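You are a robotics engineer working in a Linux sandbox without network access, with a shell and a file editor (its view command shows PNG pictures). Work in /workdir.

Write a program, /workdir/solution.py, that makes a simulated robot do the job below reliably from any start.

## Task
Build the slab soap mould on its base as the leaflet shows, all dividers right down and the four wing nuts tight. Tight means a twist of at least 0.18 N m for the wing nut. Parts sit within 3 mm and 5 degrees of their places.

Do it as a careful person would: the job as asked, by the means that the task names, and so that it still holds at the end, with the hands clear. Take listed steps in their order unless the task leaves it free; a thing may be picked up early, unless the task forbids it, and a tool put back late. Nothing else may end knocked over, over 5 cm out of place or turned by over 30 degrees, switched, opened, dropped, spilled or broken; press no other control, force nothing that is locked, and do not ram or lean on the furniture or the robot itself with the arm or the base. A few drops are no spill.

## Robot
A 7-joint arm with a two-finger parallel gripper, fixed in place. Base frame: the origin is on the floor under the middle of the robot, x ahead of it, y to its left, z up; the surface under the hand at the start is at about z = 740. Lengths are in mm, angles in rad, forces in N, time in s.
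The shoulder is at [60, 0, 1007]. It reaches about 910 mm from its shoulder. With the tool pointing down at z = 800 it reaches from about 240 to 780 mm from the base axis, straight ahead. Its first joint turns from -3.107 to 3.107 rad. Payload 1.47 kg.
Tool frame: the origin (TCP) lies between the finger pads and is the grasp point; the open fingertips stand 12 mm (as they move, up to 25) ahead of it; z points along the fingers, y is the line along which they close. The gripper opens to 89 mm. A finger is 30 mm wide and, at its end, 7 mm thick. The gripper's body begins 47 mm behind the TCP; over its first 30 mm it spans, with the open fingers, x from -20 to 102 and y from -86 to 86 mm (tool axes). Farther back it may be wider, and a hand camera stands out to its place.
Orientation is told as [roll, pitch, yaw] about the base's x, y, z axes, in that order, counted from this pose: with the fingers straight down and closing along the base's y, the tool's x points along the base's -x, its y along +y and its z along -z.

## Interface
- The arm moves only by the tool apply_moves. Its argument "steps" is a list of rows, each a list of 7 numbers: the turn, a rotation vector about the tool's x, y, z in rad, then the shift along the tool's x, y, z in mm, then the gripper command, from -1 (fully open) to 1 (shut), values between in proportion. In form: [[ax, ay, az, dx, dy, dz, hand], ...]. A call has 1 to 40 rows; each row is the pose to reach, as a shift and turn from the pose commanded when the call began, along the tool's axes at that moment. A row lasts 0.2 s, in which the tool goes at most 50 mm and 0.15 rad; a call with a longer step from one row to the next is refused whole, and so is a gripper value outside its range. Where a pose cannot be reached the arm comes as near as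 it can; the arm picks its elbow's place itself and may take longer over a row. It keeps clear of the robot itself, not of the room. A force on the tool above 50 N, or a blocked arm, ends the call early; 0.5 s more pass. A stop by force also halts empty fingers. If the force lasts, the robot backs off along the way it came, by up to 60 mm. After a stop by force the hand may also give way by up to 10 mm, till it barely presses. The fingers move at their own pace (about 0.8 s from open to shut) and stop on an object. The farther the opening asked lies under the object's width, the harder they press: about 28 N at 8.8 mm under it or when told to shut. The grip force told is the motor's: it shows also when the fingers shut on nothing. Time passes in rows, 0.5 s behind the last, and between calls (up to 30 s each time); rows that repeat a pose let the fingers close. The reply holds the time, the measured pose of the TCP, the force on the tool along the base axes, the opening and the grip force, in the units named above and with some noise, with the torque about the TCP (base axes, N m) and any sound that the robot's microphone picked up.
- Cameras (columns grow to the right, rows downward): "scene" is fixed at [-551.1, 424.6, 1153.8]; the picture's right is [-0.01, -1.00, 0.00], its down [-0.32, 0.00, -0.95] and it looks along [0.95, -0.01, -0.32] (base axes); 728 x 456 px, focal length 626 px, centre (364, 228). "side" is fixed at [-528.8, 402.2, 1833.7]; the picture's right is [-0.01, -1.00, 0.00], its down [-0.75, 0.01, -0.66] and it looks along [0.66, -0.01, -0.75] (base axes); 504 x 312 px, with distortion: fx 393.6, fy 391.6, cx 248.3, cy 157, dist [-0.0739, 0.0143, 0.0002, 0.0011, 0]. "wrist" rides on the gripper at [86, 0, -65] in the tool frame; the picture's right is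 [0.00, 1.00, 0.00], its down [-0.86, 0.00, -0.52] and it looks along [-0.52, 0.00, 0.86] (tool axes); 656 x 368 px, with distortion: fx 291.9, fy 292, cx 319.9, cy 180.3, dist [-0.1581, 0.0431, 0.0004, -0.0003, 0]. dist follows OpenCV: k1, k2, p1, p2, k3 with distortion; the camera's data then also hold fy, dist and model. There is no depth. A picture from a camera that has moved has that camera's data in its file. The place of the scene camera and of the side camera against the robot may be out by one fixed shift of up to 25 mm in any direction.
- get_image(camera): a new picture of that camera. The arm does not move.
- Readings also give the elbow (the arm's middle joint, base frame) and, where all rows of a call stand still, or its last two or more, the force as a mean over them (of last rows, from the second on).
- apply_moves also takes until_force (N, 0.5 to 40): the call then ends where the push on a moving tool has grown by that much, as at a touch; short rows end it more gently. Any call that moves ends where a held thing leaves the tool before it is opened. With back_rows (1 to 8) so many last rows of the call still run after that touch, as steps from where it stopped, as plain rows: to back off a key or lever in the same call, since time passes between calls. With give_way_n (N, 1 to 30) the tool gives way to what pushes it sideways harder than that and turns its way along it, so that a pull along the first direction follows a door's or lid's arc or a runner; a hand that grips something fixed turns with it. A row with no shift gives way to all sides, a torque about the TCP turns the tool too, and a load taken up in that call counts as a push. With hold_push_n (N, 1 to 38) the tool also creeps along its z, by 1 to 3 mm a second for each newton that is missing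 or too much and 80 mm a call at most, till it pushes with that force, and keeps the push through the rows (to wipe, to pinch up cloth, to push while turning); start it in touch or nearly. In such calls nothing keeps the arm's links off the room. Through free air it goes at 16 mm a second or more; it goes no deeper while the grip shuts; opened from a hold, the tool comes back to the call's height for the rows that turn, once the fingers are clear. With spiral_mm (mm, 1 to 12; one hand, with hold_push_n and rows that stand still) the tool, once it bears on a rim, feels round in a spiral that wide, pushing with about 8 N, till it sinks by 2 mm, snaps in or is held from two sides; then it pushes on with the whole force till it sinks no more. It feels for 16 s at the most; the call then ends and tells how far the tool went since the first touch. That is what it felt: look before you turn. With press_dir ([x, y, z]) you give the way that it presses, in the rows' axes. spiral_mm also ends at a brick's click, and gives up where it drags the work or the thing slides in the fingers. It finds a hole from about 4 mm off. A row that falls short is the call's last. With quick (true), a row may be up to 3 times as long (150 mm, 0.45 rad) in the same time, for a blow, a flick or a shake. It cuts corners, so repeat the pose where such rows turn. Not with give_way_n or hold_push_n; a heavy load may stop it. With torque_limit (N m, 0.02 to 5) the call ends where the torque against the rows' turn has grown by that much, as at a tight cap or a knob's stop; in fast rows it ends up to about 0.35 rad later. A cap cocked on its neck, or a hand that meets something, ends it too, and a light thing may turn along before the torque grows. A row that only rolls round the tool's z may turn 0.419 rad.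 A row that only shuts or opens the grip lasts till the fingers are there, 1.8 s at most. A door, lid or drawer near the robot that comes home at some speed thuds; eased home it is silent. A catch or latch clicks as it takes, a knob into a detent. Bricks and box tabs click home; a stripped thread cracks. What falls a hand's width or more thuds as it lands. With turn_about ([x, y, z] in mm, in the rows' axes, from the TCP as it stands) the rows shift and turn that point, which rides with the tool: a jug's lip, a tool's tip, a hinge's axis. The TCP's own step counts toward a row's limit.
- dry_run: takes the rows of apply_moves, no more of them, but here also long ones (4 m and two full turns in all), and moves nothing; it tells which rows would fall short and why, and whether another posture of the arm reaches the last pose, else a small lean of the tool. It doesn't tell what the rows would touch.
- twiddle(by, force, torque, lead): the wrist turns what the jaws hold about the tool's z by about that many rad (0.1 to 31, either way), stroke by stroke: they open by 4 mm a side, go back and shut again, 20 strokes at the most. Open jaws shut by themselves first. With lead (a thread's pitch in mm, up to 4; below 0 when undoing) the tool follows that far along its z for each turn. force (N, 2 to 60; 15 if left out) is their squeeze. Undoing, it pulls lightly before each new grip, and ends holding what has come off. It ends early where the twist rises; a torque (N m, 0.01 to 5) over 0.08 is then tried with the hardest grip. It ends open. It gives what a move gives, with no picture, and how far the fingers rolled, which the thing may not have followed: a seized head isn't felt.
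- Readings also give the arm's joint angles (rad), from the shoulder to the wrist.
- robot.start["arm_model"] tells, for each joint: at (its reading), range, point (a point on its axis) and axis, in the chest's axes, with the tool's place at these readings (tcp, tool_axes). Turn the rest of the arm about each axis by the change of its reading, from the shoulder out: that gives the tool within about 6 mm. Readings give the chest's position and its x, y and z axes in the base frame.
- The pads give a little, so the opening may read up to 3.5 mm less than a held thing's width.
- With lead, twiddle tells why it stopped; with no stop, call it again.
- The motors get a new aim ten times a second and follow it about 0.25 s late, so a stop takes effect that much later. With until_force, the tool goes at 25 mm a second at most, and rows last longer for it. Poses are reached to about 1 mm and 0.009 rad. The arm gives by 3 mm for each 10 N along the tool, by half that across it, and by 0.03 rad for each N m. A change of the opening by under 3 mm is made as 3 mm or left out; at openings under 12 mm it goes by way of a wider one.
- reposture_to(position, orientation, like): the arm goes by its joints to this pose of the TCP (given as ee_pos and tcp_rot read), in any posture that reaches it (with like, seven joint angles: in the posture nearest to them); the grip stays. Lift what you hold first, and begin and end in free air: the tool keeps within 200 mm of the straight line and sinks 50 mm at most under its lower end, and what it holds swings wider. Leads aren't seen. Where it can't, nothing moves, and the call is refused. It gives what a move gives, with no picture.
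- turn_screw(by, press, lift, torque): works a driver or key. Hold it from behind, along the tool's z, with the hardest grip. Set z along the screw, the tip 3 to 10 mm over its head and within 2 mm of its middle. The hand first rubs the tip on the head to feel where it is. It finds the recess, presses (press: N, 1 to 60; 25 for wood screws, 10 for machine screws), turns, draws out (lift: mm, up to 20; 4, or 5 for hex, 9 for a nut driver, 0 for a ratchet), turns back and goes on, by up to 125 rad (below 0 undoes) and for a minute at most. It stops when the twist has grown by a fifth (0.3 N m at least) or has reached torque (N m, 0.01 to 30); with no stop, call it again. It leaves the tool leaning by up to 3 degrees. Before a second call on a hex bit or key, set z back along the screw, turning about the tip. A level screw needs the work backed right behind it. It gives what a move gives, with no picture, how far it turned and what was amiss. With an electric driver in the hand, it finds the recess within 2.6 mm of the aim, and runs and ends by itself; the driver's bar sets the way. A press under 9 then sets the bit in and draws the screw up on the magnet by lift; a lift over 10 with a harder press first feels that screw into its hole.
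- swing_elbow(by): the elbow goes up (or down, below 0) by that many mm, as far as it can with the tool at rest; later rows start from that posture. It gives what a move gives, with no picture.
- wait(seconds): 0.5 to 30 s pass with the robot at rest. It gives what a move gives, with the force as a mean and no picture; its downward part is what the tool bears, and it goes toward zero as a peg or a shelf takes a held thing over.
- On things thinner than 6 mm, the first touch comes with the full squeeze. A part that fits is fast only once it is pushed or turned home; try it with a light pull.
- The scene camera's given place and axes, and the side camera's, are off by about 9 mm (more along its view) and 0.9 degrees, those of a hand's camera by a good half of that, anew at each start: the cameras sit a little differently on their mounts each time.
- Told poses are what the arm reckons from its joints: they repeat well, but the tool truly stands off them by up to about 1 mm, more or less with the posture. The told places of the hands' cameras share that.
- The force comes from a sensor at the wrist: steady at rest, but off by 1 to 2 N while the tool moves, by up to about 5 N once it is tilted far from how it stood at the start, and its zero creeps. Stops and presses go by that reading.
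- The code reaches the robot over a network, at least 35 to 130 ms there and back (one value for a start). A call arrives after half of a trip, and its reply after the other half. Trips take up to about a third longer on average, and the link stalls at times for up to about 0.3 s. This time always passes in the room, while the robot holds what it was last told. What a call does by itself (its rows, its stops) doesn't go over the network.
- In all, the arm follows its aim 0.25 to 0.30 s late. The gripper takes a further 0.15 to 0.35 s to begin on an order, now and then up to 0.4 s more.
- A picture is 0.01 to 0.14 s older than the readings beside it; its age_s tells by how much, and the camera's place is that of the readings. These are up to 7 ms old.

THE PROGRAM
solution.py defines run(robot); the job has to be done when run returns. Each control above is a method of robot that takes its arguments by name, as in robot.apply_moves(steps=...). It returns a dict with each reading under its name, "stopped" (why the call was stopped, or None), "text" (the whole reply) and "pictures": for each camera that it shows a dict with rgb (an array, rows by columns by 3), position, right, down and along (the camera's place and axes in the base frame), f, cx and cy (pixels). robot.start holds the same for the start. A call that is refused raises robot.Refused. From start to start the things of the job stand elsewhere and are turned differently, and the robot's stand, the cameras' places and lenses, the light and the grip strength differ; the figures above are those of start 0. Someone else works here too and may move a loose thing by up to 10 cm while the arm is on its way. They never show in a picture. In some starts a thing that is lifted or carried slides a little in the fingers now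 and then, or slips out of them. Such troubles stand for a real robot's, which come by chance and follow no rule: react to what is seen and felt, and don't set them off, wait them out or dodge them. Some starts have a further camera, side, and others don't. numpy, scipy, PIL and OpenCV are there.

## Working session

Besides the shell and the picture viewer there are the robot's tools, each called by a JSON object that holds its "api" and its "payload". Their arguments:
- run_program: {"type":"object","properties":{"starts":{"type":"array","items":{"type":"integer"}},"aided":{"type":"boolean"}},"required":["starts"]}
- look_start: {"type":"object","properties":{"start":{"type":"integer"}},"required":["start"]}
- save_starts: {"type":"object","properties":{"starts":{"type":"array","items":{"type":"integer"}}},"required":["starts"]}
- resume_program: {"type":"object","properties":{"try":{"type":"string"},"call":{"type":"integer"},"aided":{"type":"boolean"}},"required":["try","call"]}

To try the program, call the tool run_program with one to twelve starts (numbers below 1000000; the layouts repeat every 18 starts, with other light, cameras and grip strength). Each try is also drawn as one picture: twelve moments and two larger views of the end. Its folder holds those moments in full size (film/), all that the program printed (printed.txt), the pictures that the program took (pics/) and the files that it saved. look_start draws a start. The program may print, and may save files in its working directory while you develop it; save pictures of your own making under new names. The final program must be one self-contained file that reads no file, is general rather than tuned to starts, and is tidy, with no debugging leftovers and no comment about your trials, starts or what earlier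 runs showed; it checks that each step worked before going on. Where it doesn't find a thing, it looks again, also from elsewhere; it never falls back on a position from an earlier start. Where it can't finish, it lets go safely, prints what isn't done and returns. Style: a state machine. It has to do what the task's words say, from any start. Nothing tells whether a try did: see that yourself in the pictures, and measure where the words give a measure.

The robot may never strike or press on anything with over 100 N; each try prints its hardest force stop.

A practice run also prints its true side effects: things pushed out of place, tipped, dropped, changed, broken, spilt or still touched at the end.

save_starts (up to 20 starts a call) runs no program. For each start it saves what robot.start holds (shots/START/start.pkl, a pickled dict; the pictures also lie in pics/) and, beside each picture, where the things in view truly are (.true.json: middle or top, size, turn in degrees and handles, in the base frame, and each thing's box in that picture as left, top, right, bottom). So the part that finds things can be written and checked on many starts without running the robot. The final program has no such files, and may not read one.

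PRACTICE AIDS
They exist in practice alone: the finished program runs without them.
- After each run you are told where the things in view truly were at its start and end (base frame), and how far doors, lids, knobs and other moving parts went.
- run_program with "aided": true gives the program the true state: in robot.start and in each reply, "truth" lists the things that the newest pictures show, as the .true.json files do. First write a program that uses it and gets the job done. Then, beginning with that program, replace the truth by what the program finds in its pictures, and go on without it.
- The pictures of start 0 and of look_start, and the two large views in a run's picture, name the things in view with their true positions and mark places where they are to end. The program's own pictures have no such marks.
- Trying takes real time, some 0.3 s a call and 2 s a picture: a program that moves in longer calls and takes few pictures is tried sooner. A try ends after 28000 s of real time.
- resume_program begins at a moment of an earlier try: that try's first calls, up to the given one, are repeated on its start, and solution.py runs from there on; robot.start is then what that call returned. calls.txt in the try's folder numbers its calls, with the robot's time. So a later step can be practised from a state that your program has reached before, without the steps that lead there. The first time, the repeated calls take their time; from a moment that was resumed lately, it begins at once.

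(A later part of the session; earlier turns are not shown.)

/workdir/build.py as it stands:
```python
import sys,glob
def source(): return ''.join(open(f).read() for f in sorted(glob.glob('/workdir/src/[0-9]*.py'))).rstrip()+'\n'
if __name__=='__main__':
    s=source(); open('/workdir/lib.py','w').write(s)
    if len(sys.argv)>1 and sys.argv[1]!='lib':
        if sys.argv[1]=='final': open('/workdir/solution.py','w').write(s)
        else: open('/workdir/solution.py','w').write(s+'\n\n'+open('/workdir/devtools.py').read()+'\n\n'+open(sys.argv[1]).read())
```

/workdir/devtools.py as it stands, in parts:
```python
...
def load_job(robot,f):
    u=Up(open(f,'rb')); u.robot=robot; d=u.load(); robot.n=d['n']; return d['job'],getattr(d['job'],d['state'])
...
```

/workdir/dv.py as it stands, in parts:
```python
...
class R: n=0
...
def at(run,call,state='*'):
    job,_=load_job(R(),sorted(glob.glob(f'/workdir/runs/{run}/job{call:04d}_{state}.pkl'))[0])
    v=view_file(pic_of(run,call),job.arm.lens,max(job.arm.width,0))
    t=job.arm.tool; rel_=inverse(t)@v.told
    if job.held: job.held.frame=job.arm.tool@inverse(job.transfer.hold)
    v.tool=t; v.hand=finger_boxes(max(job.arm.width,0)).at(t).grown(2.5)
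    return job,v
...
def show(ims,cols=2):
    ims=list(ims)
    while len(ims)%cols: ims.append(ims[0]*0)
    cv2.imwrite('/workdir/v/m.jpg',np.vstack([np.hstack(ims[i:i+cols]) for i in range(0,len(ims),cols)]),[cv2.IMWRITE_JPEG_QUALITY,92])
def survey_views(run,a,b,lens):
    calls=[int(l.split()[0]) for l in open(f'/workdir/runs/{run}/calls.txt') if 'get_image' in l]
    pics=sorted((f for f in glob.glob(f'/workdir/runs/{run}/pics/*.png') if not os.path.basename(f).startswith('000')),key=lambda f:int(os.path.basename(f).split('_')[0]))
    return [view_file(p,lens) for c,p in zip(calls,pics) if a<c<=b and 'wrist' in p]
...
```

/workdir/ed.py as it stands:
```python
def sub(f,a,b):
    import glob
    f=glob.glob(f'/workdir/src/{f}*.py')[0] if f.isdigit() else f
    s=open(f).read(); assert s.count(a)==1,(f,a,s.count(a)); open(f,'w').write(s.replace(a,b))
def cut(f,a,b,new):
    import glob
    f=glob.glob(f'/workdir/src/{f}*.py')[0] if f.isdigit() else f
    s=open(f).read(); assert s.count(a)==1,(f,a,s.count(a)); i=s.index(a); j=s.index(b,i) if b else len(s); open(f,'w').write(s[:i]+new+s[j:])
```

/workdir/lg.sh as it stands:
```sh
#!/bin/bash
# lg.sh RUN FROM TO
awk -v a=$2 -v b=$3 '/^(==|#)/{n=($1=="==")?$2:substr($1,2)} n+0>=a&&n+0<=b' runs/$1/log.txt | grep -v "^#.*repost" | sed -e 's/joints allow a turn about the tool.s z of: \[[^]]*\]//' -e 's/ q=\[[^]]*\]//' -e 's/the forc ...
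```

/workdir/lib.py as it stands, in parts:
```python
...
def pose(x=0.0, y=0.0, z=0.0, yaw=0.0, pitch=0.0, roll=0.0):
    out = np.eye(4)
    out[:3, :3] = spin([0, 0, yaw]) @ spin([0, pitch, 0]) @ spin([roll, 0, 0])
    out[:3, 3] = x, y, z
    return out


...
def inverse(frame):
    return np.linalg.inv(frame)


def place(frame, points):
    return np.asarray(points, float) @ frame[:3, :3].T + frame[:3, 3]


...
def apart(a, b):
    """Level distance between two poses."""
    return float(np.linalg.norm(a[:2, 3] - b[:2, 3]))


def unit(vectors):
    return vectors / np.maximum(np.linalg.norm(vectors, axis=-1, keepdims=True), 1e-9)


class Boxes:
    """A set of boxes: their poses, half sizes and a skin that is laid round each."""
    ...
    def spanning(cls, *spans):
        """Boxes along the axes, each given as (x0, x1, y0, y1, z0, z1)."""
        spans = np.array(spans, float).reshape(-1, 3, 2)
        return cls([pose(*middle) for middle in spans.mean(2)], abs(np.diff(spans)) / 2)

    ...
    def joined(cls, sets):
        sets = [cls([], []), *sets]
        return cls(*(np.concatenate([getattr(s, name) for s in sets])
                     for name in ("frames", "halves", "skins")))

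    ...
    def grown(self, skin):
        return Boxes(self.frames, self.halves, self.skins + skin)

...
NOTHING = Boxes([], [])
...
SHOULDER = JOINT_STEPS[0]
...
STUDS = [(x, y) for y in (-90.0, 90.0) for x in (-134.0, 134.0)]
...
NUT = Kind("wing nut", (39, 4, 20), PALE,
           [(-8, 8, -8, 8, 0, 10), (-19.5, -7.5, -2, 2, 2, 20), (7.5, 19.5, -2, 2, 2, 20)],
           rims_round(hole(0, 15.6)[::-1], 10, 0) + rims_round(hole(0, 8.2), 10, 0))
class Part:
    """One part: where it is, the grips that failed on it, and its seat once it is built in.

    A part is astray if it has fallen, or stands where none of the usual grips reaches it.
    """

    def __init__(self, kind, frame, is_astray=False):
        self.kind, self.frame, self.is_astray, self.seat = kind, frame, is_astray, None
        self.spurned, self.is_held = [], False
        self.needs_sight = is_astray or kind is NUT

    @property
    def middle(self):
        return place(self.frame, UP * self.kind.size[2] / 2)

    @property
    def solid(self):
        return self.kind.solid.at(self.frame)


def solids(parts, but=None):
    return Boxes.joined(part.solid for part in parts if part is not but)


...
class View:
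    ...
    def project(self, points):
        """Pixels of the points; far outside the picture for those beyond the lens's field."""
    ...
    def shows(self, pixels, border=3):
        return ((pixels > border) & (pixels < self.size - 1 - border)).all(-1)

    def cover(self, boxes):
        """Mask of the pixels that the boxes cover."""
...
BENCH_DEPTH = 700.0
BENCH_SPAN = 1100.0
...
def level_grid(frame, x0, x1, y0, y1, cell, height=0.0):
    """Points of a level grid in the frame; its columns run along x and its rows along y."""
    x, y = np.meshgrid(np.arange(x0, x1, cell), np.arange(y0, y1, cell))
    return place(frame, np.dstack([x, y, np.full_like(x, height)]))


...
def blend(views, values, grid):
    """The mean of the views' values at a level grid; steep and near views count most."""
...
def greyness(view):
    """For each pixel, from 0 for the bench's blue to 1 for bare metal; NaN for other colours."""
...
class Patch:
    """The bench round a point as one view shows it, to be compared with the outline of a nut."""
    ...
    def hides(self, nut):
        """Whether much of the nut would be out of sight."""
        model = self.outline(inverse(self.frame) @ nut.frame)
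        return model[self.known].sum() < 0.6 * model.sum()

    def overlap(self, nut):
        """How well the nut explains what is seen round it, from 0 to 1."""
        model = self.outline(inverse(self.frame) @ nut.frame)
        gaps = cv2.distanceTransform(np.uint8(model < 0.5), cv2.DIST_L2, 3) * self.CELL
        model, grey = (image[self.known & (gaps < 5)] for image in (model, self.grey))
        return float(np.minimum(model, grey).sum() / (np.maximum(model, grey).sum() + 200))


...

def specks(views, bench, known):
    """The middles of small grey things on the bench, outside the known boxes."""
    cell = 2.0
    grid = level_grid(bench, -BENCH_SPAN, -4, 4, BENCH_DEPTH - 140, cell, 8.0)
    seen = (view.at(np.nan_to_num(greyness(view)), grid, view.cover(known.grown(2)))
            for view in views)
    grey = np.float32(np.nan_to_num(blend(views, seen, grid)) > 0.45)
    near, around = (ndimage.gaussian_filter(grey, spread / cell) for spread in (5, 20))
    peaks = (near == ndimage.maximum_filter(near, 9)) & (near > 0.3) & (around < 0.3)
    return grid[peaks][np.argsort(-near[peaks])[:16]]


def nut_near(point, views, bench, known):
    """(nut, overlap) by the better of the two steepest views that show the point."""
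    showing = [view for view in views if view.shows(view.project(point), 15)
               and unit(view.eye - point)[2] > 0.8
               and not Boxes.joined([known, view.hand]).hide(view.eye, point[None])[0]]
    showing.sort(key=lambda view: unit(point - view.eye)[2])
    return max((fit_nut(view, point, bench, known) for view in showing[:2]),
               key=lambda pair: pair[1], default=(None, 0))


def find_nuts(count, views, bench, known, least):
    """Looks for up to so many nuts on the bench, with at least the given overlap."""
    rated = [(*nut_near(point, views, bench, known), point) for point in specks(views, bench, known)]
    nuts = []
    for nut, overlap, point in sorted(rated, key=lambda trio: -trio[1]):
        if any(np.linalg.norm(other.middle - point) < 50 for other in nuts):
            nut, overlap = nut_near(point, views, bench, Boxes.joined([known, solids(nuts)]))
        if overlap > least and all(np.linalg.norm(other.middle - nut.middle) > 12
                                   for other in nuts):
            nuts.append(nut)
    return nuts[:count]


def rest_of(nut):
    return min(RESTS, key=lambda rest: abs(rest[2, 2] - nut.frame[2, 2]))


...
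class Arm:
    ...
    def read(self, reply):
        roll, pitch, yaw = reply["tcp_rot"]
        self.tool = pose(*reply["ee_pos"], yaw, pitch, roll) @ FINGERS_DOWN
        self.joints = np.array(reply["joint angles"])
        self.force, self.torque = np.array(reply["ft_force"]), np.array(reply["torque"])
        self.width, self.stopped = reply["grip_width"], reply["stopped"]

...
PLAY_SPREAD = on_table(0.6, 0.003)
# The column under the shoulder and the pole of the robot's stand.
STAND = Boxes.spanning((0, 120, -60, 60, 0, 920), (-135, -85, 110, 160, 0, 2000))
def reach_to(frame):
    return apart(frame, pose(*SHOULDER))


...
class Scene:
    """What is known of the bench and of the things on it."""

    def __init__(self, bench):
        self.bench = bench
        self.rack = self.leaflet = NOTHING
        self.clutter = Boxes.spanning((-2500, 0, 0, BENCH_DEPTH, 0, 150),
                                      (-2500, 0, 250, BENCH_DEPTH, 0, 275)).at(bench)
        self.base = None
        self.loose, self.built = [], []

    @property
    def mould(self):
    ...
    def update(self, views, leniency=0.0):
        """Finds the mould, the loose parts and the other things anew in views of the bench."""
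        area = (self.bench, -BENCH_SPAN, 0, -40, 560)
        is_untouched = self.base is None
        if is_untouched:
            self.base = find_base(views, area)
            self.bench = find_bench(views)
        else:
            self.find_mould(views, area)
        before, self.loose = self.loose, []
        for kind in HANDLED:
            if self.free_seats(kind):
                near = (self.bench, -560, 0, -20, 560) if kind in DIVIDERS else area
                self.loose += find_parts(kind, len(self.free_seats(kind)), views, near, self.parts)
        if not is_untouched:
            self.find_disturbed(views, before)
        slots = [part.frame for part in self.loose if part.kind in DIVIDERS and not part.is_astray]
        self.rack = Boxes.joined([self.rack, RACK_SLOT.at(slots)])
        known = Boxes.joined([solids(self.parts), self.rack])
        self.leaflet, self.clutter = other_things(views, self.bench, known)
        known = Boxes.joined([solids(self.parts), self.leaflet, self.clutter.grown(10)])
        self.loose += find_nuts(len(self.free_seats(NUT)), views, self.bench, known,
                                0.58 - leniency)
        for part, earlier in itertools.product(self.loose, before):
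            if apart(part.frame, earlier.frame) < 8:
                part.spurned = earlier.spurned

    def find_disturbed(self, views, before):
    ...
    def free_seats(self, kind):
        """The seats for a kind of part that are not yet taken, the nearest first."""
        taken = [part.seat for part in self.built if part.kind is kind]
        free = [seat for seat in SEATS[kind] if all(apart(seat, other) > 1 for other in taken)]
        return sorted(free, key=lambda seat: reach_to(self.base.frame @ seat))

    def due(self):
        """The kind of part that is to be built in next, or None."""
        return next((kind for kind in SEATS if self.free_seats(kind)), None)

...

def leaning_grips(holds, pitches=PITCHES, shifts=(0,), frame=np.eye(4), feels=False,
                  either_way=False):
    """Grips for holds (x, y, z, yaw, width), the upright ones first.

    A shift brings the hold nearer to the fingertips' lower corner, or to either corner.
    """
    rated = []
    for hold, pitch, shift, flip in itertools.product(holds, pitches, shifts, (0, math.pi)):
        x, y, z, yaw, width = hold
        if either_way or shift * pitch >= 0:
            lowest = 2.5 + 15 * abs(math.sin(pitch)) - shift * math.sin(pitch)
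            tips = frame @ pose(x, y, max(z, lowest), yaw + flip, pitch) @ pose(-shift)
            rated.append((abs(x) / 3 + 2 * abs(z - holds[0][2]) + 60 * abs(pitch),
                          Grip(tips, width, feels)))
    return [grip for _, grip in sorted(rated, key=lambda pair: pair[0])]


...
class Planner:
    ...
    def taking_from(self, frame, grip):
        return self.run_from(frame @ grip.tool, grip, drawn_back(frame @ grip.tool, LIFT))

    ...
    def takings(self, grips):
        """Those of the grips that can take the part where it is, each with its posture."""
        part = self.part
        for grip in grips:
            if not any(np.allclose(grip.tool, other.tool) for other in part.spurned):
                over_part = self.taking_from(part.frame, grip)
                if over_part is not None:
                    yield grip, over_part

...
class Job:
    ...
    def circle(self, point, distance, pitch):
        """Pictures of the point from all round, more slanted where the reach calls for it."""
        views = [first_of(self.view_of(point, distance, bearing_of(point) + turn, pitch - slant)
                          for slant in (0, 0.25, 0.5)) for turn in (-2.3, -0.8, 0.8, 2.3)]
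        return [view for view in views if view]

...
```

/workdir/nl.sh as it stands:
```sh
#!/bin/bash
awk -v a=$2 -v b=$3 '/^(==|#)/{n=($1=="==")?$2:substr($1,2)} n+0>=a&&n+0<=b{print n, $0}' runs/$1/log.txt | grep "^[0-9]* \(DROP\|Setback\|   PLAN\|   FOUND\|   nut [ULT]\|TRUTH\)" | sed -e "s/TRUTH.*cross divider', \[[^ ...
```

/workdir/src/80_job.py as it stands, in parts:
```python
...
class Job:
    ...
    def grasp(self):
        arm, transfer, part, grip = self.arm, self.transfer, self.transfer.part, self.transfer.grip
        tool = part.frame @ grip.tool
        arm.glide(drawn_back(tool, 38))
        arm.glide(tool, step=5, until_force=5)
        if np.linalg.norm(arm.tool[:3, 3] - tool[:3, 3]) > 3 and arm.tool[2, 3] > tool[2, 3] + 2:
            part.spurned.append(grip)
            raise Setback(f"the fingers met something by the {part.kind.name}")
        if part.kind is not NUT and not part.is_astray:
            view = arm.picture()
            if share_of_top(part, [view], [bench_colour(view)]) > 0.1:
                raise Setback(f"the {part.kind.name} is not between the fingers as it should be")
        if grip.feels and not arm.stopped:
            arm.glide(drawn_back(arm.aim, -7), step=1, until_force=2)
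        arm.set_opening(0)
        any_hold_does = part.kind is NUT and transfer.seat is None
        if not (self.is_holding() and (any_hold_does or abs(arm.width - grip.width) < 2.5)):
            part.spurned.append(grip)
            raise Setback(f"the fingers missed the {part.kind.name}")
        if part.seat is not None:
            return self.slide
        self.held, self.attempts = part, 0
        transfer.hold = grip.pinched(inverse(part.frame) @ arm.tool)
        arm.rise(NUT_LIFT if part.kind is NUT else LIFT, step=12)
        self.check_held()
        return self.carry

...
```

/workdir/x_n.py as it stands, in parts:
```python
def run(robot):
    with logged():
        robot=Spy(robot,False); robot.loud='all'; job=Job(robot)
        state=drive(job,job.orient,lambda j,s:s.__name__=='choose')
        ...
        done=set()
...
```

View /workdir/v/m.jpg

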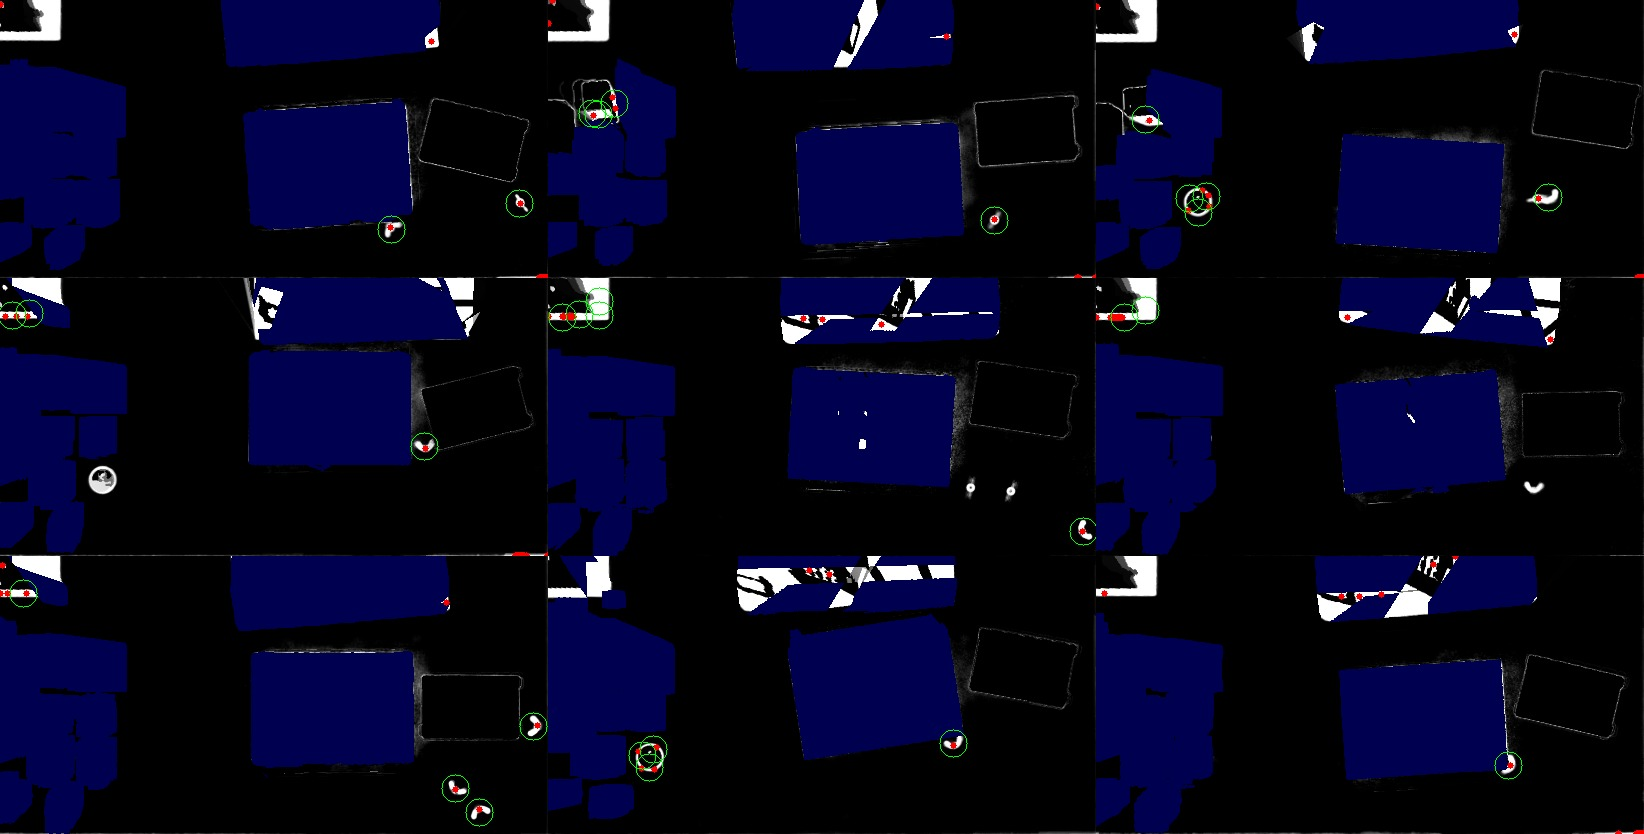

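```bash
cd /workdir && cat > e_.py <<'EOF'
from ed import *
cut('55','''def specks(''','''def nut_near''','''def specks(views, bench, known):
    """The middles of grey things on the bench that are as large as a nut or two."""
    cell = 2.0
    grid = level_grid(bench, -BENCH_SPAN, -4, 4, BENCH_DEPTH - 140, cell, 8.0)
    seen = (view.at(np.nan_to_num(greyness(view)), grid, view.cover(known.grown(2)))
            for view in views)
    grey = cv2.blur(np.nan_to_num(blend(views, seen, grid)), (3, 3)) > 0.45
    labels, count = ndimage.label(ndimage.binary_dilation(grey, iterations=2))
    blobs = (grid[grey & (labels == label)] for label in range(1, count + 1))
    return [blob.mean(0) for blob in blobs
            if 70 < len(blob) * cell ** 2 < 1300 and np.ptp(blob, axis=0).max() < 90]


''')
cut('55','''def find_nuts(''','''def rest_of(nut)''','''def find_nuts(count, points, views, bench, known, least):
    """Looks for up to so many nuts near the points, with at least the given overlap."""
    rated = sorted((nut_near(point, views, bench, known) for point in points),
                   key=lambda pair: -pair[1])
    nuts = []
    for nut, overlap in rated:
        if overlap > least and all(apart(nut.frame, other.frame) > 20 for other in nuts):
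            nuts.append(nut)
    return nuts[:count]


''')
cut('70','''        known = Boxes.joined([solids(self.parts), self.leaflet, self.clutter.grown(10)])''','''        for part, earlier''','''        if is_untouched:
            self.decoys = self.clutter.grown(10)
        known = Boxes.joined([solids(self.parts), self.leaflet, self.decoys])
        points = specks(views, self.bench, known)
        nuts = find_nuts(len(self.free_seats(NUT)), points, views, self.bench, known,
                         0.58 - leniency)
        self.loose += nuts
        if is_untouched and len(nuts) == len(STUDS):
            others = [pose(*point) for point in points
                      if all(apart(pose(*point), nut.frame) > 60 for nut in nuts)]
            self.decoys = Boxes.joined([self.decoys, DECOY.at(others)])
''')
sub('70','''        self.rack = self.leaflet = NOTHING
''','''        self.rack = self.leaflet = self.decoys = NOTHING
''')
sub('70','''# The column under''','''# What is laid round a grey thing that is known to be no nut.
DECOY = Boxes.spanning((-35, 35, -35, 35, -8, 20))
# The column under''')
sub('70','''    """What is known of the bench and of the things on it."""''','''    """What is known of the bench and of the things on it.

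    The decoys are what stood there from the beginning and might be taken for a nut.
    """''')
EOF
python3 e_.py && python3 build.py lib && cat > q68.py <<'EOF'
from dv import *
import ast,dv
def surveys(run):
    L=open(f'runs/{run}/log.txt').read().split('\n'); S=[(int(l.split()[1]),l.split()[2],i) for i,l in enumerate(L) if l.startswith('== ')]
    yield 0,S[1][0],None
    for k,(n,s,i) in enumerate(S):
        if s=='survey' and k+1<len(S):
            T=next(ast.literal_eval(l[6:]) for l in L[i::-1] if l.startswith('TRUTH'))
            yield n,S[k+1][0],[t for t in T if t[0]=='wing nut' and t[1][2]<800]
for run in sorted(os.path.basename(d) for d in glob.glob('runs/'+sys.argv[1]+'*'))[int(sys.argv[2])::2]:
    out=[]
    for a,b,T in surveys(run):
        g=[f for f in sorted(glob.glob(f'runs/{run}/job*_choose.pkl')) if int(os.path.basename(f)[3:7])>=b]
        if not g: continue
        job,_=load_job(R(),g[0]); sc=job.scene
        if a and sc.due() is not NUT: continue
        views=survey_views(run,a,b,job.arm.lens)
        if a==0: decoys=sc.clutter.grown(10)
        known=Boxes.joined([solids([p for p in sc.parts if p.kind is not NUT]),sc.leaflet,decoys])
        P=specks(views,sc.bench,known); N=sorted(((*nut_near(p,views,sc.bench,known),p) for p in P),key=lambda r:-r[1])
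        if a==0: decoys=Boxes.joined([decoys,DECOY.at([pose(*p) for n,o,p in N[4:]])])
        k=len(sc.free_seats(NUT)); s=[f'{100*o:.0f}'+(f'@{place(inverse(sc.bench),p)[:2].round()}' if i>=k else '') for i,(n,o,p) in enumerate(N) if o>0.3]
        out.append(f'{a}:n{k}['+' '.join(s)+']'+('!' if len(s)<k else ''))
    print(run[9:],' '.join(out),flush=True)
EOF
(python3 q68.py 054 0 > o1.txt 2>&1 & python3 q68.py 054 1 > o2.txt 2>&1; wait); cat o1.txt o2.txt
```

```text
66 0:n4[78 76 72 71 58@[-692.  118.] 39@[-745.  258.]] 430:n4[81 78 73 72] 565:n3[81 79 75] 624:n3[82 79 78] 821:n2[77 73] 966:n1[82] 1028:n1[84] 1069:n1[82] 1121:n1[83] 1184:n1[82]
68 0:n4[82 81 79 78 55@[-756.  275.] 46@[-635.  306.] 43@[-707.  263.] 37@[-754.  214.]] 442:n4[84 84 82 77] 682:n3[81 79 73] 925:n2[79 75] 1106:n1[82] 1199:n1[76] 1267:n1[81] 1357:n1[71]
70 0:n4[75 75 68 66 54@[-660.  126.] 41@[-819.  187.]] 545:n4[79 76 75 70 52@[-510.  473.]] 721:n3[83 78 72 63@[-164.   91.]] 793:n3[78 75 67 65@[-381.  138.]] 907:n3[76 75 71 69@[-381.  139.]] 1081:n2[77 75 49@[-510.  473.]] 1302:n1[83 73@[-208.  119.]]
72 0:n4[81 80 74 71 50@[-737.  237.] 31@[-634.  323.]] 430:n4[82 79 77 75] 602:n3[83 74 73] 780:n2[74 74] 932:n1[]! 971:n1[]! 1009:n1[]! 1048:n1[41] 1086:n1[]!
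74 0:n4[81 79 73 72] 409:n4[82 82 72 71] 560:n3[83 72 71] 807:n2[75 73] 978:n1[77]
76 0:n4[78 75 75 74 37@[-808.  217.]] 448:n4[83 78 76 76] 599:n3[82 77 77] 775:n2[74 73] 1013:n1[76]
67 0:n4[80 77 75 73 72@[-196.  161.] 40@[-632.  221.] 39@[-632.  304.]] 541:n4[84 78 78 75 49@[-466.  499.]] 665:n4[81 76 73 72] 842:n3[73 71]! 955:n3[75 72]! 1158:n2[]! 1193:n2[72]! 1244:n2[73]! 1295:n2[71]! 1346:n2[]!
69 0:n4[83 75 72 72 42@[-747.  185.]] 1469:n4[82 77 75 73 62@[-1065.   484.]] 1615:n3[83 76 76 60@[-592.  509.]] 1768:n2[83 72] 1837:n2[74 71] 1981:n1[76 63@[-1064.   485.]] 2032:n1[75] 2082:n1[75] 2133:n1[75] 2183:n1[76 62@[-1065.   484.]]
71 0:n4[81 76 74 73 40@[-630.  340.] 35@[-803.  190.]] 459:n4[82 76 74 73] 604:n3[85 74 74] 774:n2[81 73] 844:n2[74 71] 1034:n1[76]
73 0:n4[78 74 74 72] 423:n4[81 81 79 77] 565:n3[83 82 77 63@[-1067.   485.]] 640:n3[82 77 77] 816:n2[82 80] 995:n1[80] 1112:n1[79 63@[-1067.   484.]]
75 0:n4[81 79 74 71 53@[-694.  142.]] 495:n4[83 81 77 72 63@[-1067.   485.]] 645:n3[85 85 76] 822:n2[82 78] 957:n1[78] 1021:n1[79 63@[-1066.   485.]] 1086:n1[79] 1151:n1[78] 1216:n1[78]
77 0:n4[80 73 72 72 32@[-760.  212.]] 464:n4[80 77 74 72] 625:n3[84 80 75] 780:n2[72 67] 926:n1[64]
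```

```bash
cd /workdir && cat > q69.py <<'EOF'
from dv import *
ims=[]
for run,a,q in (('67',0,(-196,161)),('70',721,(-164,91)),('70',793,(-381,138)),('70',1302,(-208,119)),('69',1615,(-592,509)),('66',0,(-692,118))):
    run='054_start'+run; f=min(g for g in glob.glob(f'runs/{run}/job*_choose.pkl') if int(os.path.basename(g)[3:7])>a); b=int(os.path.basename(f)[3:7])
    job,_=load_job(R(),f); sc=job.scene; views=survey_views(run,a,b if a else 30,job.arm.lens)
    known=Boxes.joined([solids([p for p in sc.parts if p.kind is not NUT]),sc.leaflet,sc.clutter.grown(10)])
    p=place(sc.bench,[*q,8]); nut,o=nut_near(p,views,sc.bench,known)
    showing=[v for v in views if v.shows(v.project(p),15) and unit(v.eye-p)[2]>0.8]; showing.sort(key=lambda v:unit(p-v.eye)[2]); v=showing[0]
    im=v.rgb[...,::-1].copy(); x,y=map(int,v.project(p)); cv2.circle(im,(x,y),2,(0,0,255),-1)
    if nut: cv2.circle(im,tuple(map(int,v.project(nut.middle))),2,(0,255,0),-1)
    ims.append(cv2.resize(cv2.getRectSubPix(im,(200,140),(x,y)),(400,280),interpolation=cv2.INTER_CUBIC))
show(ims,3)
EOF
python3 q69.py
```

```text
(no output)
```

View /workdir/v/m.jpg

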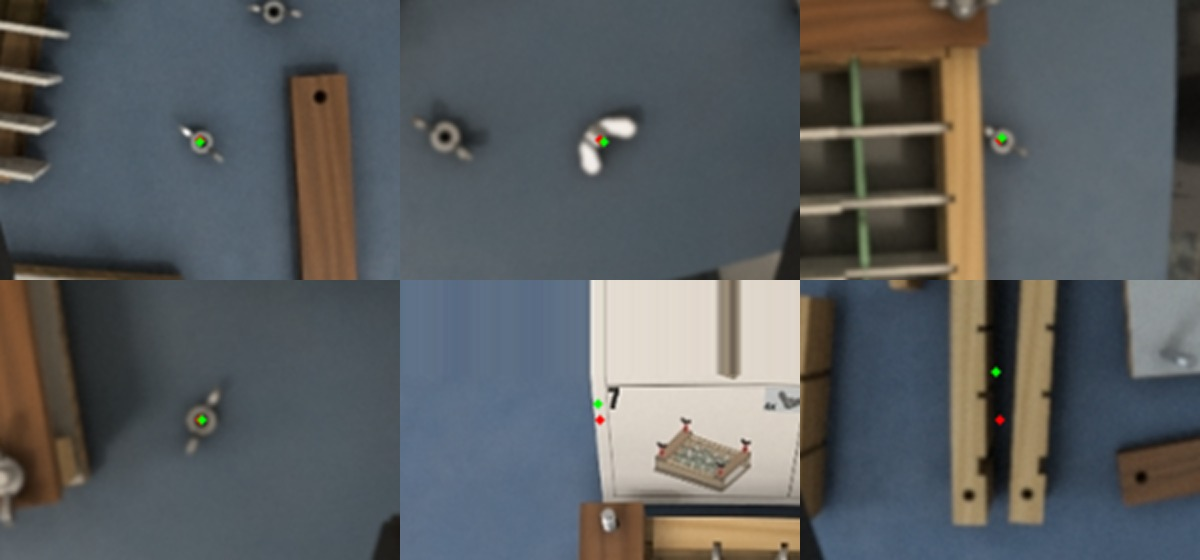

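```bash
cd /workdir && cat > q69.py <<'EOF'
from dv import *
ims=[]
for run,a in (('67',0),('70',721),('70',1302),('70',793)):
    run='054_start'+run; f=min(g for g in glob.glob(f'runs/{run}/job*_choose.pkl') if int(os.path.basename(g)[3:7])>a); b=int(os.path.basename(f)[3:7])
    job,_=load_job(R(),f); sc=job.scene; views=survey_views(run,a,b if a else 30,job.arm.lens)
    j0,_=load_job(R(),min(glob.glob(f'runs/{run}/job*_choose.pkl')))
    known=Boxes.joined([solids([p for p in sc.parts if p.kind is not NUT]),sc.leaflet,j0.scene.clutter.grown(10)])
    for p in specks(views,sc.bench,known):
        nut,o=nut_near(p,views,sc.bench,known)
        if o<0.6 or min(np.linalg.norm(n.middle-nut.middle) for n in sc.loose if n.kind is NUT)<8: continue
        showing=[v for v in views if v.shows(v.project(p),15) and unit(v.eye-p)[2]>0.8]; showing.sort(key=lambda v:unit(p-v.eye)[2]); v=showing[0]
        print(run,a,o,place(inverse(sc.bench),p).round(),reach_to(nut.frame),[ (Patch(w,nut.middle,sc.bench,known).hides(nut)) for w in showing[:2]])
        im=v.rgb[...,::-1].copy(); x,y=map(int,v.project(p)); cv2.circle(im,(x,y),2,(0,0,255),-1)
        cv2.circle(im,tuple(map(int,v.project(nut.middle))),2,(0,255,0),-1)
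        ims.append(cv2.resize(cv2.getRectSubPix(im,(200,140),(x,y)),(400,280),interpolation=cv2.INTER_CUBIC))
show(ims,3)
EOF
python3 q69.py
```

```text
054_start70 721 0.8279997706413269 [-1011.   330.     8.] 978.6923900840475 [np.True_, np.True_]
054_start70 1302 0.8330085277557373 [-1011.   329.     8.] 978.7820746242928 [np.True_, np.True_]
054_start70 793 0.6697341203689575 [-1019.   321.     8.] 979.892958845746 [np.True_]
```

View /workdir/v/m.jpg

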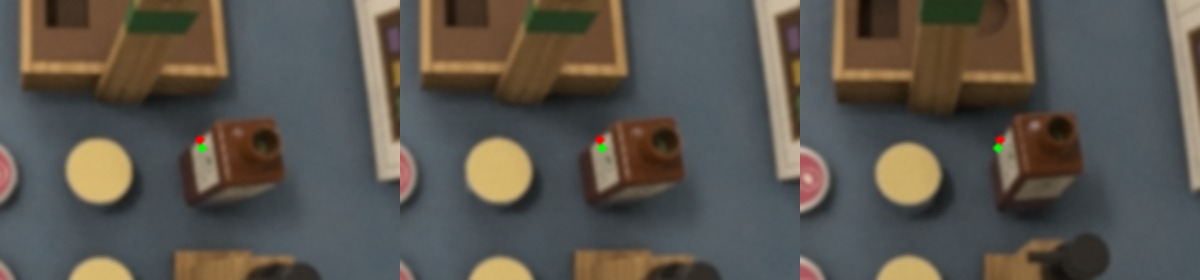

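```bash
cd /workdir && cat > e_.py <<'EOF'
from ed import *
sub('55','''    """The middles of grey things on the bench that are as large as a nut or two."""''','''    """The middles of grey things within reach that are as large as a nut or two."""''')
sub('55','''    labels, count = ndimage.label(ndimage.binary_dilation(grey, iterations=2))
''','''    grey &= np.linalg.norm(grid[..., :2] - SHOULDER[:2], axis=-1) < 850
    labels, count = ndimage.label(ndimage.binary_dilation(grey, iterations=2))
''')
sub('55','''        model, grey = (image[self.known & (gaps < 5)] for image in (model, self.grey))
        return float(np.minimum(model, grey).sum() / (np.maximum(model, grey).sum() + 200))
''','''        unseen = 200 + 0.3 * model[~self.known].sum()
        model, grey = (image[self.known & (gaps < 5)] for image in (model, self.grey))
        return float(np.minimum(model, grey).sum() / (np.maximum(model, grey).sum() + unseen))
''')
EOF
python3 e_.py && python3 build.py lib && sed -i 's/for n,o,p in N\[4:\]/for n,o,p in N[4:] if all(np.linalg.norm(p-m[2])>60 for m in N[:4])/' q68.py && (python3 q68.py 054 0 > o1.txt 2>&1 & python3 q68.py 054 1 > o2.txt 2>&1; wait); cat o1.txt o2.txt | sed 's/ *\([0-9]*\):n/ \1:/g'
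```

```text
66 0:4[78 76 72 71 40@[-692.  118.] 35@[-745.  258.]] 430:4[80 78 73 72] 565:3[81 79 75] 624:3[82 78 78] 821:2[73 69] 966:1[72] 1028:1[82] 1069:1[80] 1121:1[79] 1184:1[80]
68 0:4[82 81 79 78 44@[-635.  306.] 36@[-756.  275.] 33@[-754.  214.] 31@[-707.  263.]] 442:4[84 84 81 77] 682:3[81 78 65] 925:2[79 75] 1106:1[82] 1199:1[76] 1267:1[81] 1357:1[71]
70 0:4[75 75 68 66 52@[-660.  126.] 37@[-819.  187.]] 545:4[79 76 75 66 50@[-506.  471.]] 721:3[78 72 63] 793:3[78 75 64] 907:3[75 71 69] 1081:2[77 75 52@[-505.  471.]] 1302:1[73]
72 0:4[81 80 74 63 38@[-737.  237.]] 430:4[82 79 75 68] 602:3[83 74 62] 780:2[74 57] 932:1[]! 971:1[]! 1009:1[]! 1048:1[]! 1086:1[]!
74 0:4[81 79 73 72] 409:4[82 82 72 71] 560:3[83 72 71] 807:2[75 73] 978:1[77]
76 0:4[78 75 75 74] 448:4[83 77 76 76] 599:3[82 77 76] 775:2[73 71] 1013:1[76]
67 0:4[80 77 73 72 36@[-632.  221.] 35@[-632.  304.]] 541:4[84 78 78 75] 665:4[81 76 72]! 842:3[74 69]! 955:3[75 63]! 1158:2[68]! 1193:2[64]! 1244:2[66]! 1295:2[63]! 1346:2[67]!
69 0:4[83 75 72 72 38@[-747.  185.]] 1469:4[82 77 75 73] 1615:3[83 76 76 53@[-592.  509.]] 1768:2[83 72] 1837:2[74 71] 1981:1[76] 2032:1[74] 2082:1[73] 2133:1[74] 2183:1[75]
71 0:4[81 76 74 73 30@[-630.  340.]] 459:4[82 76 74 73] 604:3[85 74 74] 774:2[81 73] 844:2[74 71] 1034:1[76]
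73 0:4[78 74 74 72] 423:4[81 81 79 77] 565:3[83 82 77] 640:3[81 77 77] 816:2[82 80] 995:1[80] 1112:1[79]
75 0:4[81 79 74 71 51@[-694.  142.]] 495:4[83 81 77 72] 645:3[85 85 75] 822:2[78 75] 957:1[78] 1021:1[78] 1086:1[78] 1151:1[78] 1216:1[78]
77 0:4[78 73 72 72] 464:4[78 77 74 72] 625:3[83 80 75] 780:2[72 67] 926:1[64]
```

```bash
cd /workdir && awk '/^==/{n=$2} n>=190&&n<=1100&&/Setback|PLAN|SEEN/{print n,$0}' runs/054_start69/log.txt | cut -c1-200 | head -50
```

```text
194 Setback in carry: the arm was stopped on its way (the held thing left the tool; the commanded pose is now the measured one)
249    PLAN long divider [642. 195. 783.] yaw 59 tilt 32 | err [ 0.6  0.3 -0. ] tilt 33 || w=26 tips=[-0. -6. 50.] dir=[-0. -0. -1.] tilt 32->0 SEAT
249    SEEN long divider [642. 195. 783.] yaw 59 tilt 33 | err [0.5 0.  0.4] tilt 33
265    PLAN long divider [642. 195. 783.] yaw 59 tilt 33 | err [0.5 0.  0.4] tilt 33 || w=26 tips=[-0. -6. 50.] dir=[-0. -0. -1.] tilt 33->0 SEAT
269 Setback in grasp: the fingers missed the long divider
325    PLAN long divider [642. 196. 784.] yaw -121 tilt 33 | err [-0.6 -0.2 -0.5] tilt 33 || w=26 tips=[ 0.  6. 50.] dir=[ 0.  0. -1.] tilt 33->0 SEAT
325    SEEN long divider [642. 196. 783.] yaw -121 tilt 33 | err [-0.5  0.3  0.2] tilt 33
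341    PLAN long divider [642. 196. 783.] yaw -121 tilt 33 | err [-0.5  0.3  0.2] tilt 33 || w=26 tips=[ 0.  6. 50.] dir=[ 0.  0. -1.] tilt 33->0 SEAT
345 Setback in grasp: the fingers missed the long divider
401    PLAN long divider [642. 196. 783.] yaw -121 tilt 34 | err [-0.4  0.3 -0.1] tilt 34 || w=26 tips=[ 0.  6. 50.] dir=[-0. -0. -1.] tilt 34->0 SEAT
401    SEEN long divider [641. 196. 783.] yaw -121 tilt 34 | err [-0.2  0.6  0. ] tilt 34
417    PLAN long divider [641. 196. 783.] yaw -121 tilt 34 | err [-0.2  0.6  0. ] tilt 34 || w=26 tips=[ 0.  6. 50.] dir=[-0. -0. -1.] tilt 34->0 SEAT
422 Setback in grasp: the fingers missed the long divider
479    PLAN long divider [641. 196. 783.] yaw -121 tilt 35 | err [-0.2  0.   0.2] tilt 35 || w=26 tips=[ 0.  8. 49.] dir=[-0.   -0.43 -0.9 ] tilt 9->26 SEAT
479    SEEN long divider [641. 196. 782.] yaw -121 tilt 35 | err [-0.1  0.4  0.7] tilt 35
495    PLAN long divider [641. 196. 782.] yaw -121 tilt 35 | err [-0.1  0.4  0.7] tilt 35 || w=26 tips=[ 0.  8. 49.] dir=[-0.   -0.43 -0.9 ] tilt 9->26 SEAT
523    PLAN cross divider [625. 205. 780.] yaw -121 tilt 9 | err [-0.7 -0.2 -0.6] tilt 8 || w=4 tips=[ 0.  0. 26.] dir=[ 0.  0. -1.] tilt 9->0 SEAT
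523    SEEN cross divider [625. 205. 779.] yaw -121 tilt 8 | err [-0.6 -0.   0.4] tilt 8
541    PLAN cross divider [625. 205. 779.] yaw -121 tilt 8 | err [-0.6 -0.   0.4] tilt 8 || w=4 tips=[ 0.  0. 40.] dir=[ 0.  0. -1.] tilt 8->0 SEAT
545 Setback in grasp: the fingers met something by the cross divider
597    PLAN cross divider [603. 220. 780.] yaw -121 tilt 4 | err [-0.3  0.1 -0.9] tilt 4 || w=4 tips=[54.  0. 35.] dir=[ 0.  0. -1.] tilt 4->0 SEAT
597    SEEN cross divider [603. 220. 779.] yaw -121 tilt 4 | err [-0.1  0.   0.2] tilt 4
613    PLAN cross divider [624. 205. 780.] yaw -121 tilt 9 | err [-1.  -0.1 -0.8] tilt 8 || w=4 tips=[54.  0. 35.] dir=[ 0.  0. -1.] tilt 9->0 SEAT
613    SEEN cross divider [625. 205. 778.] yaw -121 tilt 8 | err [-0.6 -0.   0.6] tilt 8
631    PLAN cross divider [603. 220. 779.] yaw -121 tilt 4 | err [-0.1  0.   0.2] tilt 4 || w=4 tips=[54.  0. 35.] dir=[ 0.  0. -1.] tilt 4->0 SEAT
653 Setback in insert: the cross divider does not go down
716    PLAN cross divider [602. 218. 779.] yaw 59 tilt 5 | err [ 0.5 -0.5  0.3] tilt 5 || w=4 tips=[54.  0. 35.] dir=[ 0.  0. -1.] tilt 5->0 SEAT
716    SEEN cross divider [602. 218. 779.] yaw 59 tilt 5 | err [ 0.4 -0.7  0.2] tilt 5
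733    PLAN cross divider [602. 218. 779.] yaw 59 tilt 5 | err [ 0.4 -0.7  0.2] tilt 5 || w=4 tips=[54.  0. 35.] dir=[ 0.  0. -1.] tilt 5->0 SEAT
737 Setback in grasp: the fingers met something by the cross divider
794    PLAN cross divider [625. 205. 780.] yaw -121 tilt 8 | err [-0.6 -0.3 -0.5] tilt 8 || w=30 tips=[ 0.  6. 50.] dir=[ 0.  0. -1.] tilt 8->0 SEAT
794    SEEN cross divider [625. 206. 779.] yaw -121 tilt 8 | err [-0.3 -0.1  0.1] tilt 8
812    PLAN cross divider [602. 218. 779.] yaw 59 tilt 5 | err [ 0.6 -0.6 -0.4] tilt 5 || w=4 tips=[54.  0. 35.] dir=[-0.  0. -1.] tilt 5->0 SEAT
812    SEEN cross divider [602. 218. 779.] yaw 59 tilt 5 | err [ 0.4 -0.8  0.2] tilt 5
829    PLAN cross divider [625. 206. 779.] yaw -121 tilt 8 | err [-0.3 -0.1  0.1] tilt 8 || w=4 tips=[54.  0. 35.] dir=[ 0.  0. -1.] tilt 8->0 SEAT
833 Setback in grasp: the fingers met something by the cross divider
886    PLAN cross divider [625. 205. 779.] yaw 59 tilt 8 | err [ 0.6  0.2 -0.4] tilt 8 || w=30 tips=[ 0.  6. 50.] dir=[ 0.  0. -1.] tilt 8->0 SEAT
886    SEEN cross divider [625. 206. 779.] yaw 59 tilt 8 | err [ 0.3 -0.1  0.4] tilt 8
904    PLAN cross divider [603. 217. 779.] yaw 59 tilt 8 | err [ 0.1  0.1 -0.4] tilt 8 || w=30 tips=[ 0.  6. 50.] dir=[ 0.  0. -1.] tilt 8->0 SEAT
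904    SEEN cross divider [603. 217. 778.] yaw 59 tilt 8 | err [-0.2  0.1  0.7] tilt 8
921    PLAN cross divider [625. 206. 779.] yaw 59 tilt 8 | err [ 0.3 -0.1  0.4] tilt 8 || w=30 tips=[ 0.  6. 50.] dir=[ 0.  0. -1.] tilt 8->0 SEAT
1089 Setback in enter: the cross divider does not enter its seat
```

```bash
cd /workdir && ./lg.sh 054_start69 269 273 210 | grep "^#"; ./lg.sh 054_start69 345 349 210 | grep "^#";  ./lg.sh 054_start69 499 504 210 | grep "^#"; grep -h -A6 "^== [0-9]* grasp" runs/0[45]*/log.txt | grep -B0 "w=2[0-9]\.[0-9] 2[0-9]" | sed 's/.* w=/w=/' | cut -c1-6 | sort | uniq -c | tr '\n' ' '
```

```text
#270 n=2  t=432 p=[627.1, 205.1, 859.0] r=[-0.003, -0.567, -0.534] F=[-0.4, 0.0, 0.2] M=[0.01, -0.03, 0.02] w=37.5 0.2 
#271 n=8 {uf: 5} t=434 p=[627.4, 205.1, 821.4] r=[-0.003, -0.567, -0.534] F=[-1.0, 0.3, 0.3] M=[-0.01, -0.12, 0.03] w=37.5 0.0 
#272 n=2  t=435 p=[627.1, 204.2, 821.4] r=[-0.002, -0.567, -0.534] F=[-0.6, 0.3, 0.3] M=[-0.04, -0.07, 0.02] w=29.4 22.3 
#346 n=2  t=566 p=[626.2, 205.7, 859.4] r=[-0.002, -0.579, -0.537] F=[-0.5, 0.3, -0.1] M=[-0.02, -0.08, 0.0] w=37.2 0.0 
#347 n=8 {uf: 5} t=568 p=[626.2, 205.2, 821.3] r=[-0.002, -0.579, -0.537] F=[-0.4, 0.2, 0.4] M=[0.0, -0.03, 0.01] w=37.2 0.0 
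#348 n=2  t=569 p=[626.2, 205.1, 821.2] r=[-0.004, -0.579, -0.537] F=[-0.3, 0.4, 0.0] M=[-0.04, -0.04, -0.01] w=30.1 22.1 
#500 n=2  t=836 p=[634.6, 199.3, 862.7] r=[0.0, -0.157, -0.536] F=[-0.5, 0.4, 0.3] M=[-0.05, -0.07, 0.01] w=36.9 0.1 
#501 n=8 {uf: 5} t=838 p=[635.0, 199.3, 824.9] r=[0.0, -0.155, -0.536] F=[-0.3, 0.2, 0.0] M=[-0.01, -0.05, 0.01] w=36.9 0.1 
#502 n=2  t=840 p=[635.0, 199.4, 825.1] r=[0.0, -0.155, -0.536] F=[-0.2, 0.3, 0.3] M=[0.0, -0.03, 0.01] w=26.0 21.7 
#503 n=6  t=842 p=[635.0, 199.6, 890.1] r=[0.0, -0.155, -0.536] F=[-0.7, 0.4, -0.5] M=[-0.04, -0.1, -0.01] w=26.0 22.1 
    304 --      50 w=21.8      20 w=21.9     232 w=22.0      95 w=22.1       1 w=25.2       2 w=25.9       3 w=26.0       2 w=26.1       1 w=29.4 
```

```bash
cd /workdir && cat > e_.py <<'EOF'
from ed import *
sub('75','''        part = self.part
        for grip in grips:
            if not any(np.allclose(grip.tool, other.tool) for other in part.spurned):
                over_part = self.taking_from(part.frame, grip)
''','''        frame = self.part.frame
        for grip in grips:
            if not any(are_alike(frame @ grip.tool, tool) for tool in self.scene.spurned):
                over_part = self.taking_from(frame, grip)
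''')
sub('75','''def leaning_grips(holds''','''def are_alike(tool, other):
    """Whether two poses of the tool put the fingers in much the same place."""
    return (np.linalg.norm((tool - other)[:3, 3]) < 3
            and abs((tool * other)[:3, :3].sum(0)).min() > 0.998)


def leaning_grips(holds''')
sub('30','''    """One part: where it is, the grips that failed on it, and its seat once it is built in.''','''    """One part: where it is, and its seat once it is built in.''')
sub('30','''        self.spurned, self.is_held = [], False
        self.needs_sight = is_astray or kind is NUT
''','''        self.is_held, self.needs_sight = False, is_astray or kind is NUT
''')
sub('70','''        for part, earlier in itertools.product(self.loose, before):
            if apart(part.frame, earlier.frame) < 8:
                part.spurned = earlier.spurned
''','')
sub('70','''        self.loose, self.built = [], []
''','''        self.loose, self.built, self.spurned = [], [], []
''')
sub('70','''might be taken for a nut.
''','''might be taken for a nut.
    The spurned poses of the tool are those in which a grip has failed.
''')
s=open('src/80_job.py').read(); assert s.count('part.spurned.append(grip)')==2
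open('src/80_job.py','w').write(s.replace('part.spurned.append(grip)','self.scene.spurned.append(tool)'))
EOF
python3 e_.py; grep -n spurned src/*; ./nl.sh 054_start68 1085 1110 | tail -6; ./lg.sh 054_start68 1098 1102 200 | grep "^#"; ./nl.sh 054_start68 1340 1356 | tail -5; ./lg.sh 054_start68 1349 1353 200 | grep "^#"; ./nl.sh 054_start71 755 772 | tail -5;  ./lg.sh 054_start71 766 770 200 | grep "^#"
```

```text
src/70_scene.py:33:    The spurned poses of the tool are those in which a grip has failed.
src/70_scene.py:42:        self.loose, self.built, self.spurned = [], [], []
src/75_grasps.py:201:            if not any(are_alike(frame @ grip.tool, tool) for tool in self.scene.spurned):
src/80_job.py:266:            self.scene.spurned.append(tool)
src/80_job.py:277:            self.scene.spurned.append(tool)
1093    PLAN wing nut [427. 223. 748.] yaw 48 tilt 90 | err [-0.  -1.  -0.7] tilt 90 || w=39 tips=[ 0. -3. 11.] dir=[ 0.   -0.98 -0.17] tilt 10->58 aside [-240.  120.    6.]
1096    nut L [427.5  222.57] 48 0.58
1102 Setback in grasp: the fingers missed the wing nut
1102 TRUTH, ([207, 483, 837], -48, 0), ([422, 228, 757], -76, 64), ([413, 311, 837], -77, 0)]
#1099 n=2  t=1981 p=[431.8, 218.7, 806.6] r=[0.002, -0.178, 2.414] F=[0.4, 0.5, -0.1] M=[-0.08, 0.06, 0.01] w=50.4 0.1 
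#1100 n=8 {uf: 5} t=1984 p=[432.0, 219.1, 768.6] r=[0.002, -0.178, 2.414] F=[0.4, 0.4, 0.0] M=[-0.06, 0.06, 0.01] w=50.4 0.0 
#1101 n=7 {uf: 2} t=1986 p=[432.1, 219.0, 765.1] r=[0.002, -0.178, 2.414] F=[0.4, 0.3, 0.6] M=[-0.06, 0.06, 0.01] w=50.4 0.1  stopped in row 6: TOUCH
#1102 n=2  t=1987 p=[432.4, 219.0, 767.3] r=[0.0, -0.176, 2.408] F=[0.3, 0.9, 0.8] M=[-0.07, 0.08, 0.02] w=14.8 28.0  stopped in row 2: the held thing left the tool; the commanded pose is now the meas
1341    nut L [448.65 202.06] 132 0.85
1343    PLAN wing nut [449. 202. 748.] yaw 132 tilt 90 | err [ 0.4 -1.  -0.5] tilt 90 || w=39 tips=[ 0. -3. 11.] dir=[ 0.   -0.98 -0.17] tilt 10->58 aside [-240.  120.    6.]
1347    nut L [448.65 202.06] 132 0.60
1353 Setback in grasp: the fingers missed the wing nut
1353 TRUTH, ([207, 483, 837], -48, 0), ([445, 200, 759], -82, 78), ([413, 311, 837], -77, 0)]
#1350 n=2  t=2431 p=[452.7, 205.7, 806.3] r=[0.0, -0.173, -2.398] F=[0.3, 0.0, 0.3] M=[-0.01, 0.03, 0.0] w=50.4 0.0 
#1351 n=8 {uf: 5} t=2434 p=[452.6, 205.7, 767.7] r=[0.0, -0.173, -2.398] F=[0.5, 0.2, 0.4] M=[-0.05, 0.05, 0.01] w=50.4 0.0 
#1352 n=8 {uf: 2} t=2435 p=[453.2, 205.9, 765.0] r=[0.0, -0.171, -2.398] F=[0.7, 0.2, 1.1] M=[-0.02, 0.06, 0.0] w=50.4 0.0  stopped in row 6: TOUCH
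#1353 n=2  t=2437 p=[452.9, 206.3, 767.4] r=[0.002, -0.174, -2.404] F=[0.6, 0.2, 1.5] M=[0.02, 0.04, -0.01] w=14.8 27.8  stopped in row 2: the held thing left the tool; the commanded pose is now the m
759    nut L [467.53 180.78] 69 0.83
761    PLAN wing nut [468. 181. 748.] yaw 69 tilt 90 | err [ 50.3   2.  -61.2] tilt 0 || w=39 tips=[ 0. -3. 11.] dir=[ 0.   -0.98 -0.17] tilt 10->58 aside [-180.  120.    6.]
764    nut L [467.53 180.78] 69 0.57
770 Setback in grasp: the fingers missed the wing nut
770 TRUTH, ([396, 315, 837], -95, 0), ([429, 250, 750], -146, 0), ([216, 514, 837], -49, 0)]
#767 n=2  t=1370 p=[473.0, 179.0, 806.8] r=[0.004, -0.174, 2.768] F=[-0.3, 0.2, -0.3] M=[-0.01, -0.02, -0.02] w=49.9 0.0 
#768 n=8 {uf: 5} t=1373 p=[472.8, 179.1, 768.7] r=[0.004, -0.174, 2.768] F=[-0.1, 0.3, -0.6] M=[-0.04, 0.0, -0.01] w=49.9 0.0 
#769 n=7 {uf: 2} t=1374 p=[472.8, 179.1, 765.3] r=[0.004, -0.174, 2.768] F=[-0.4, 0.0, -0.1] M=[0.0, -0.04, -0.03] w=49.9 0.1  stopped in row 5: TOUCH
#770 n=2  t=1376 p=[473.5, 180.2, 767.8] r=[-0.002, -0.171, 2.768] F=[0.0, 0.4, -0.2] M=[-0.04, -0.04, -0.02] w=14.8 27.7  stopped in row 1: the held thing left the tool; the commanded pose is now the
```

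```bash
cd /workdir && cp -r src src_v10 && python3 build.py lib && python3 build.py x_n.py && python3 -m pyflakes lib.py 2>&1 | head; awk 'length>100{print FILENAME": "FNR}' src/*.py
```

```text
python3.13: No module named pyflakes
```

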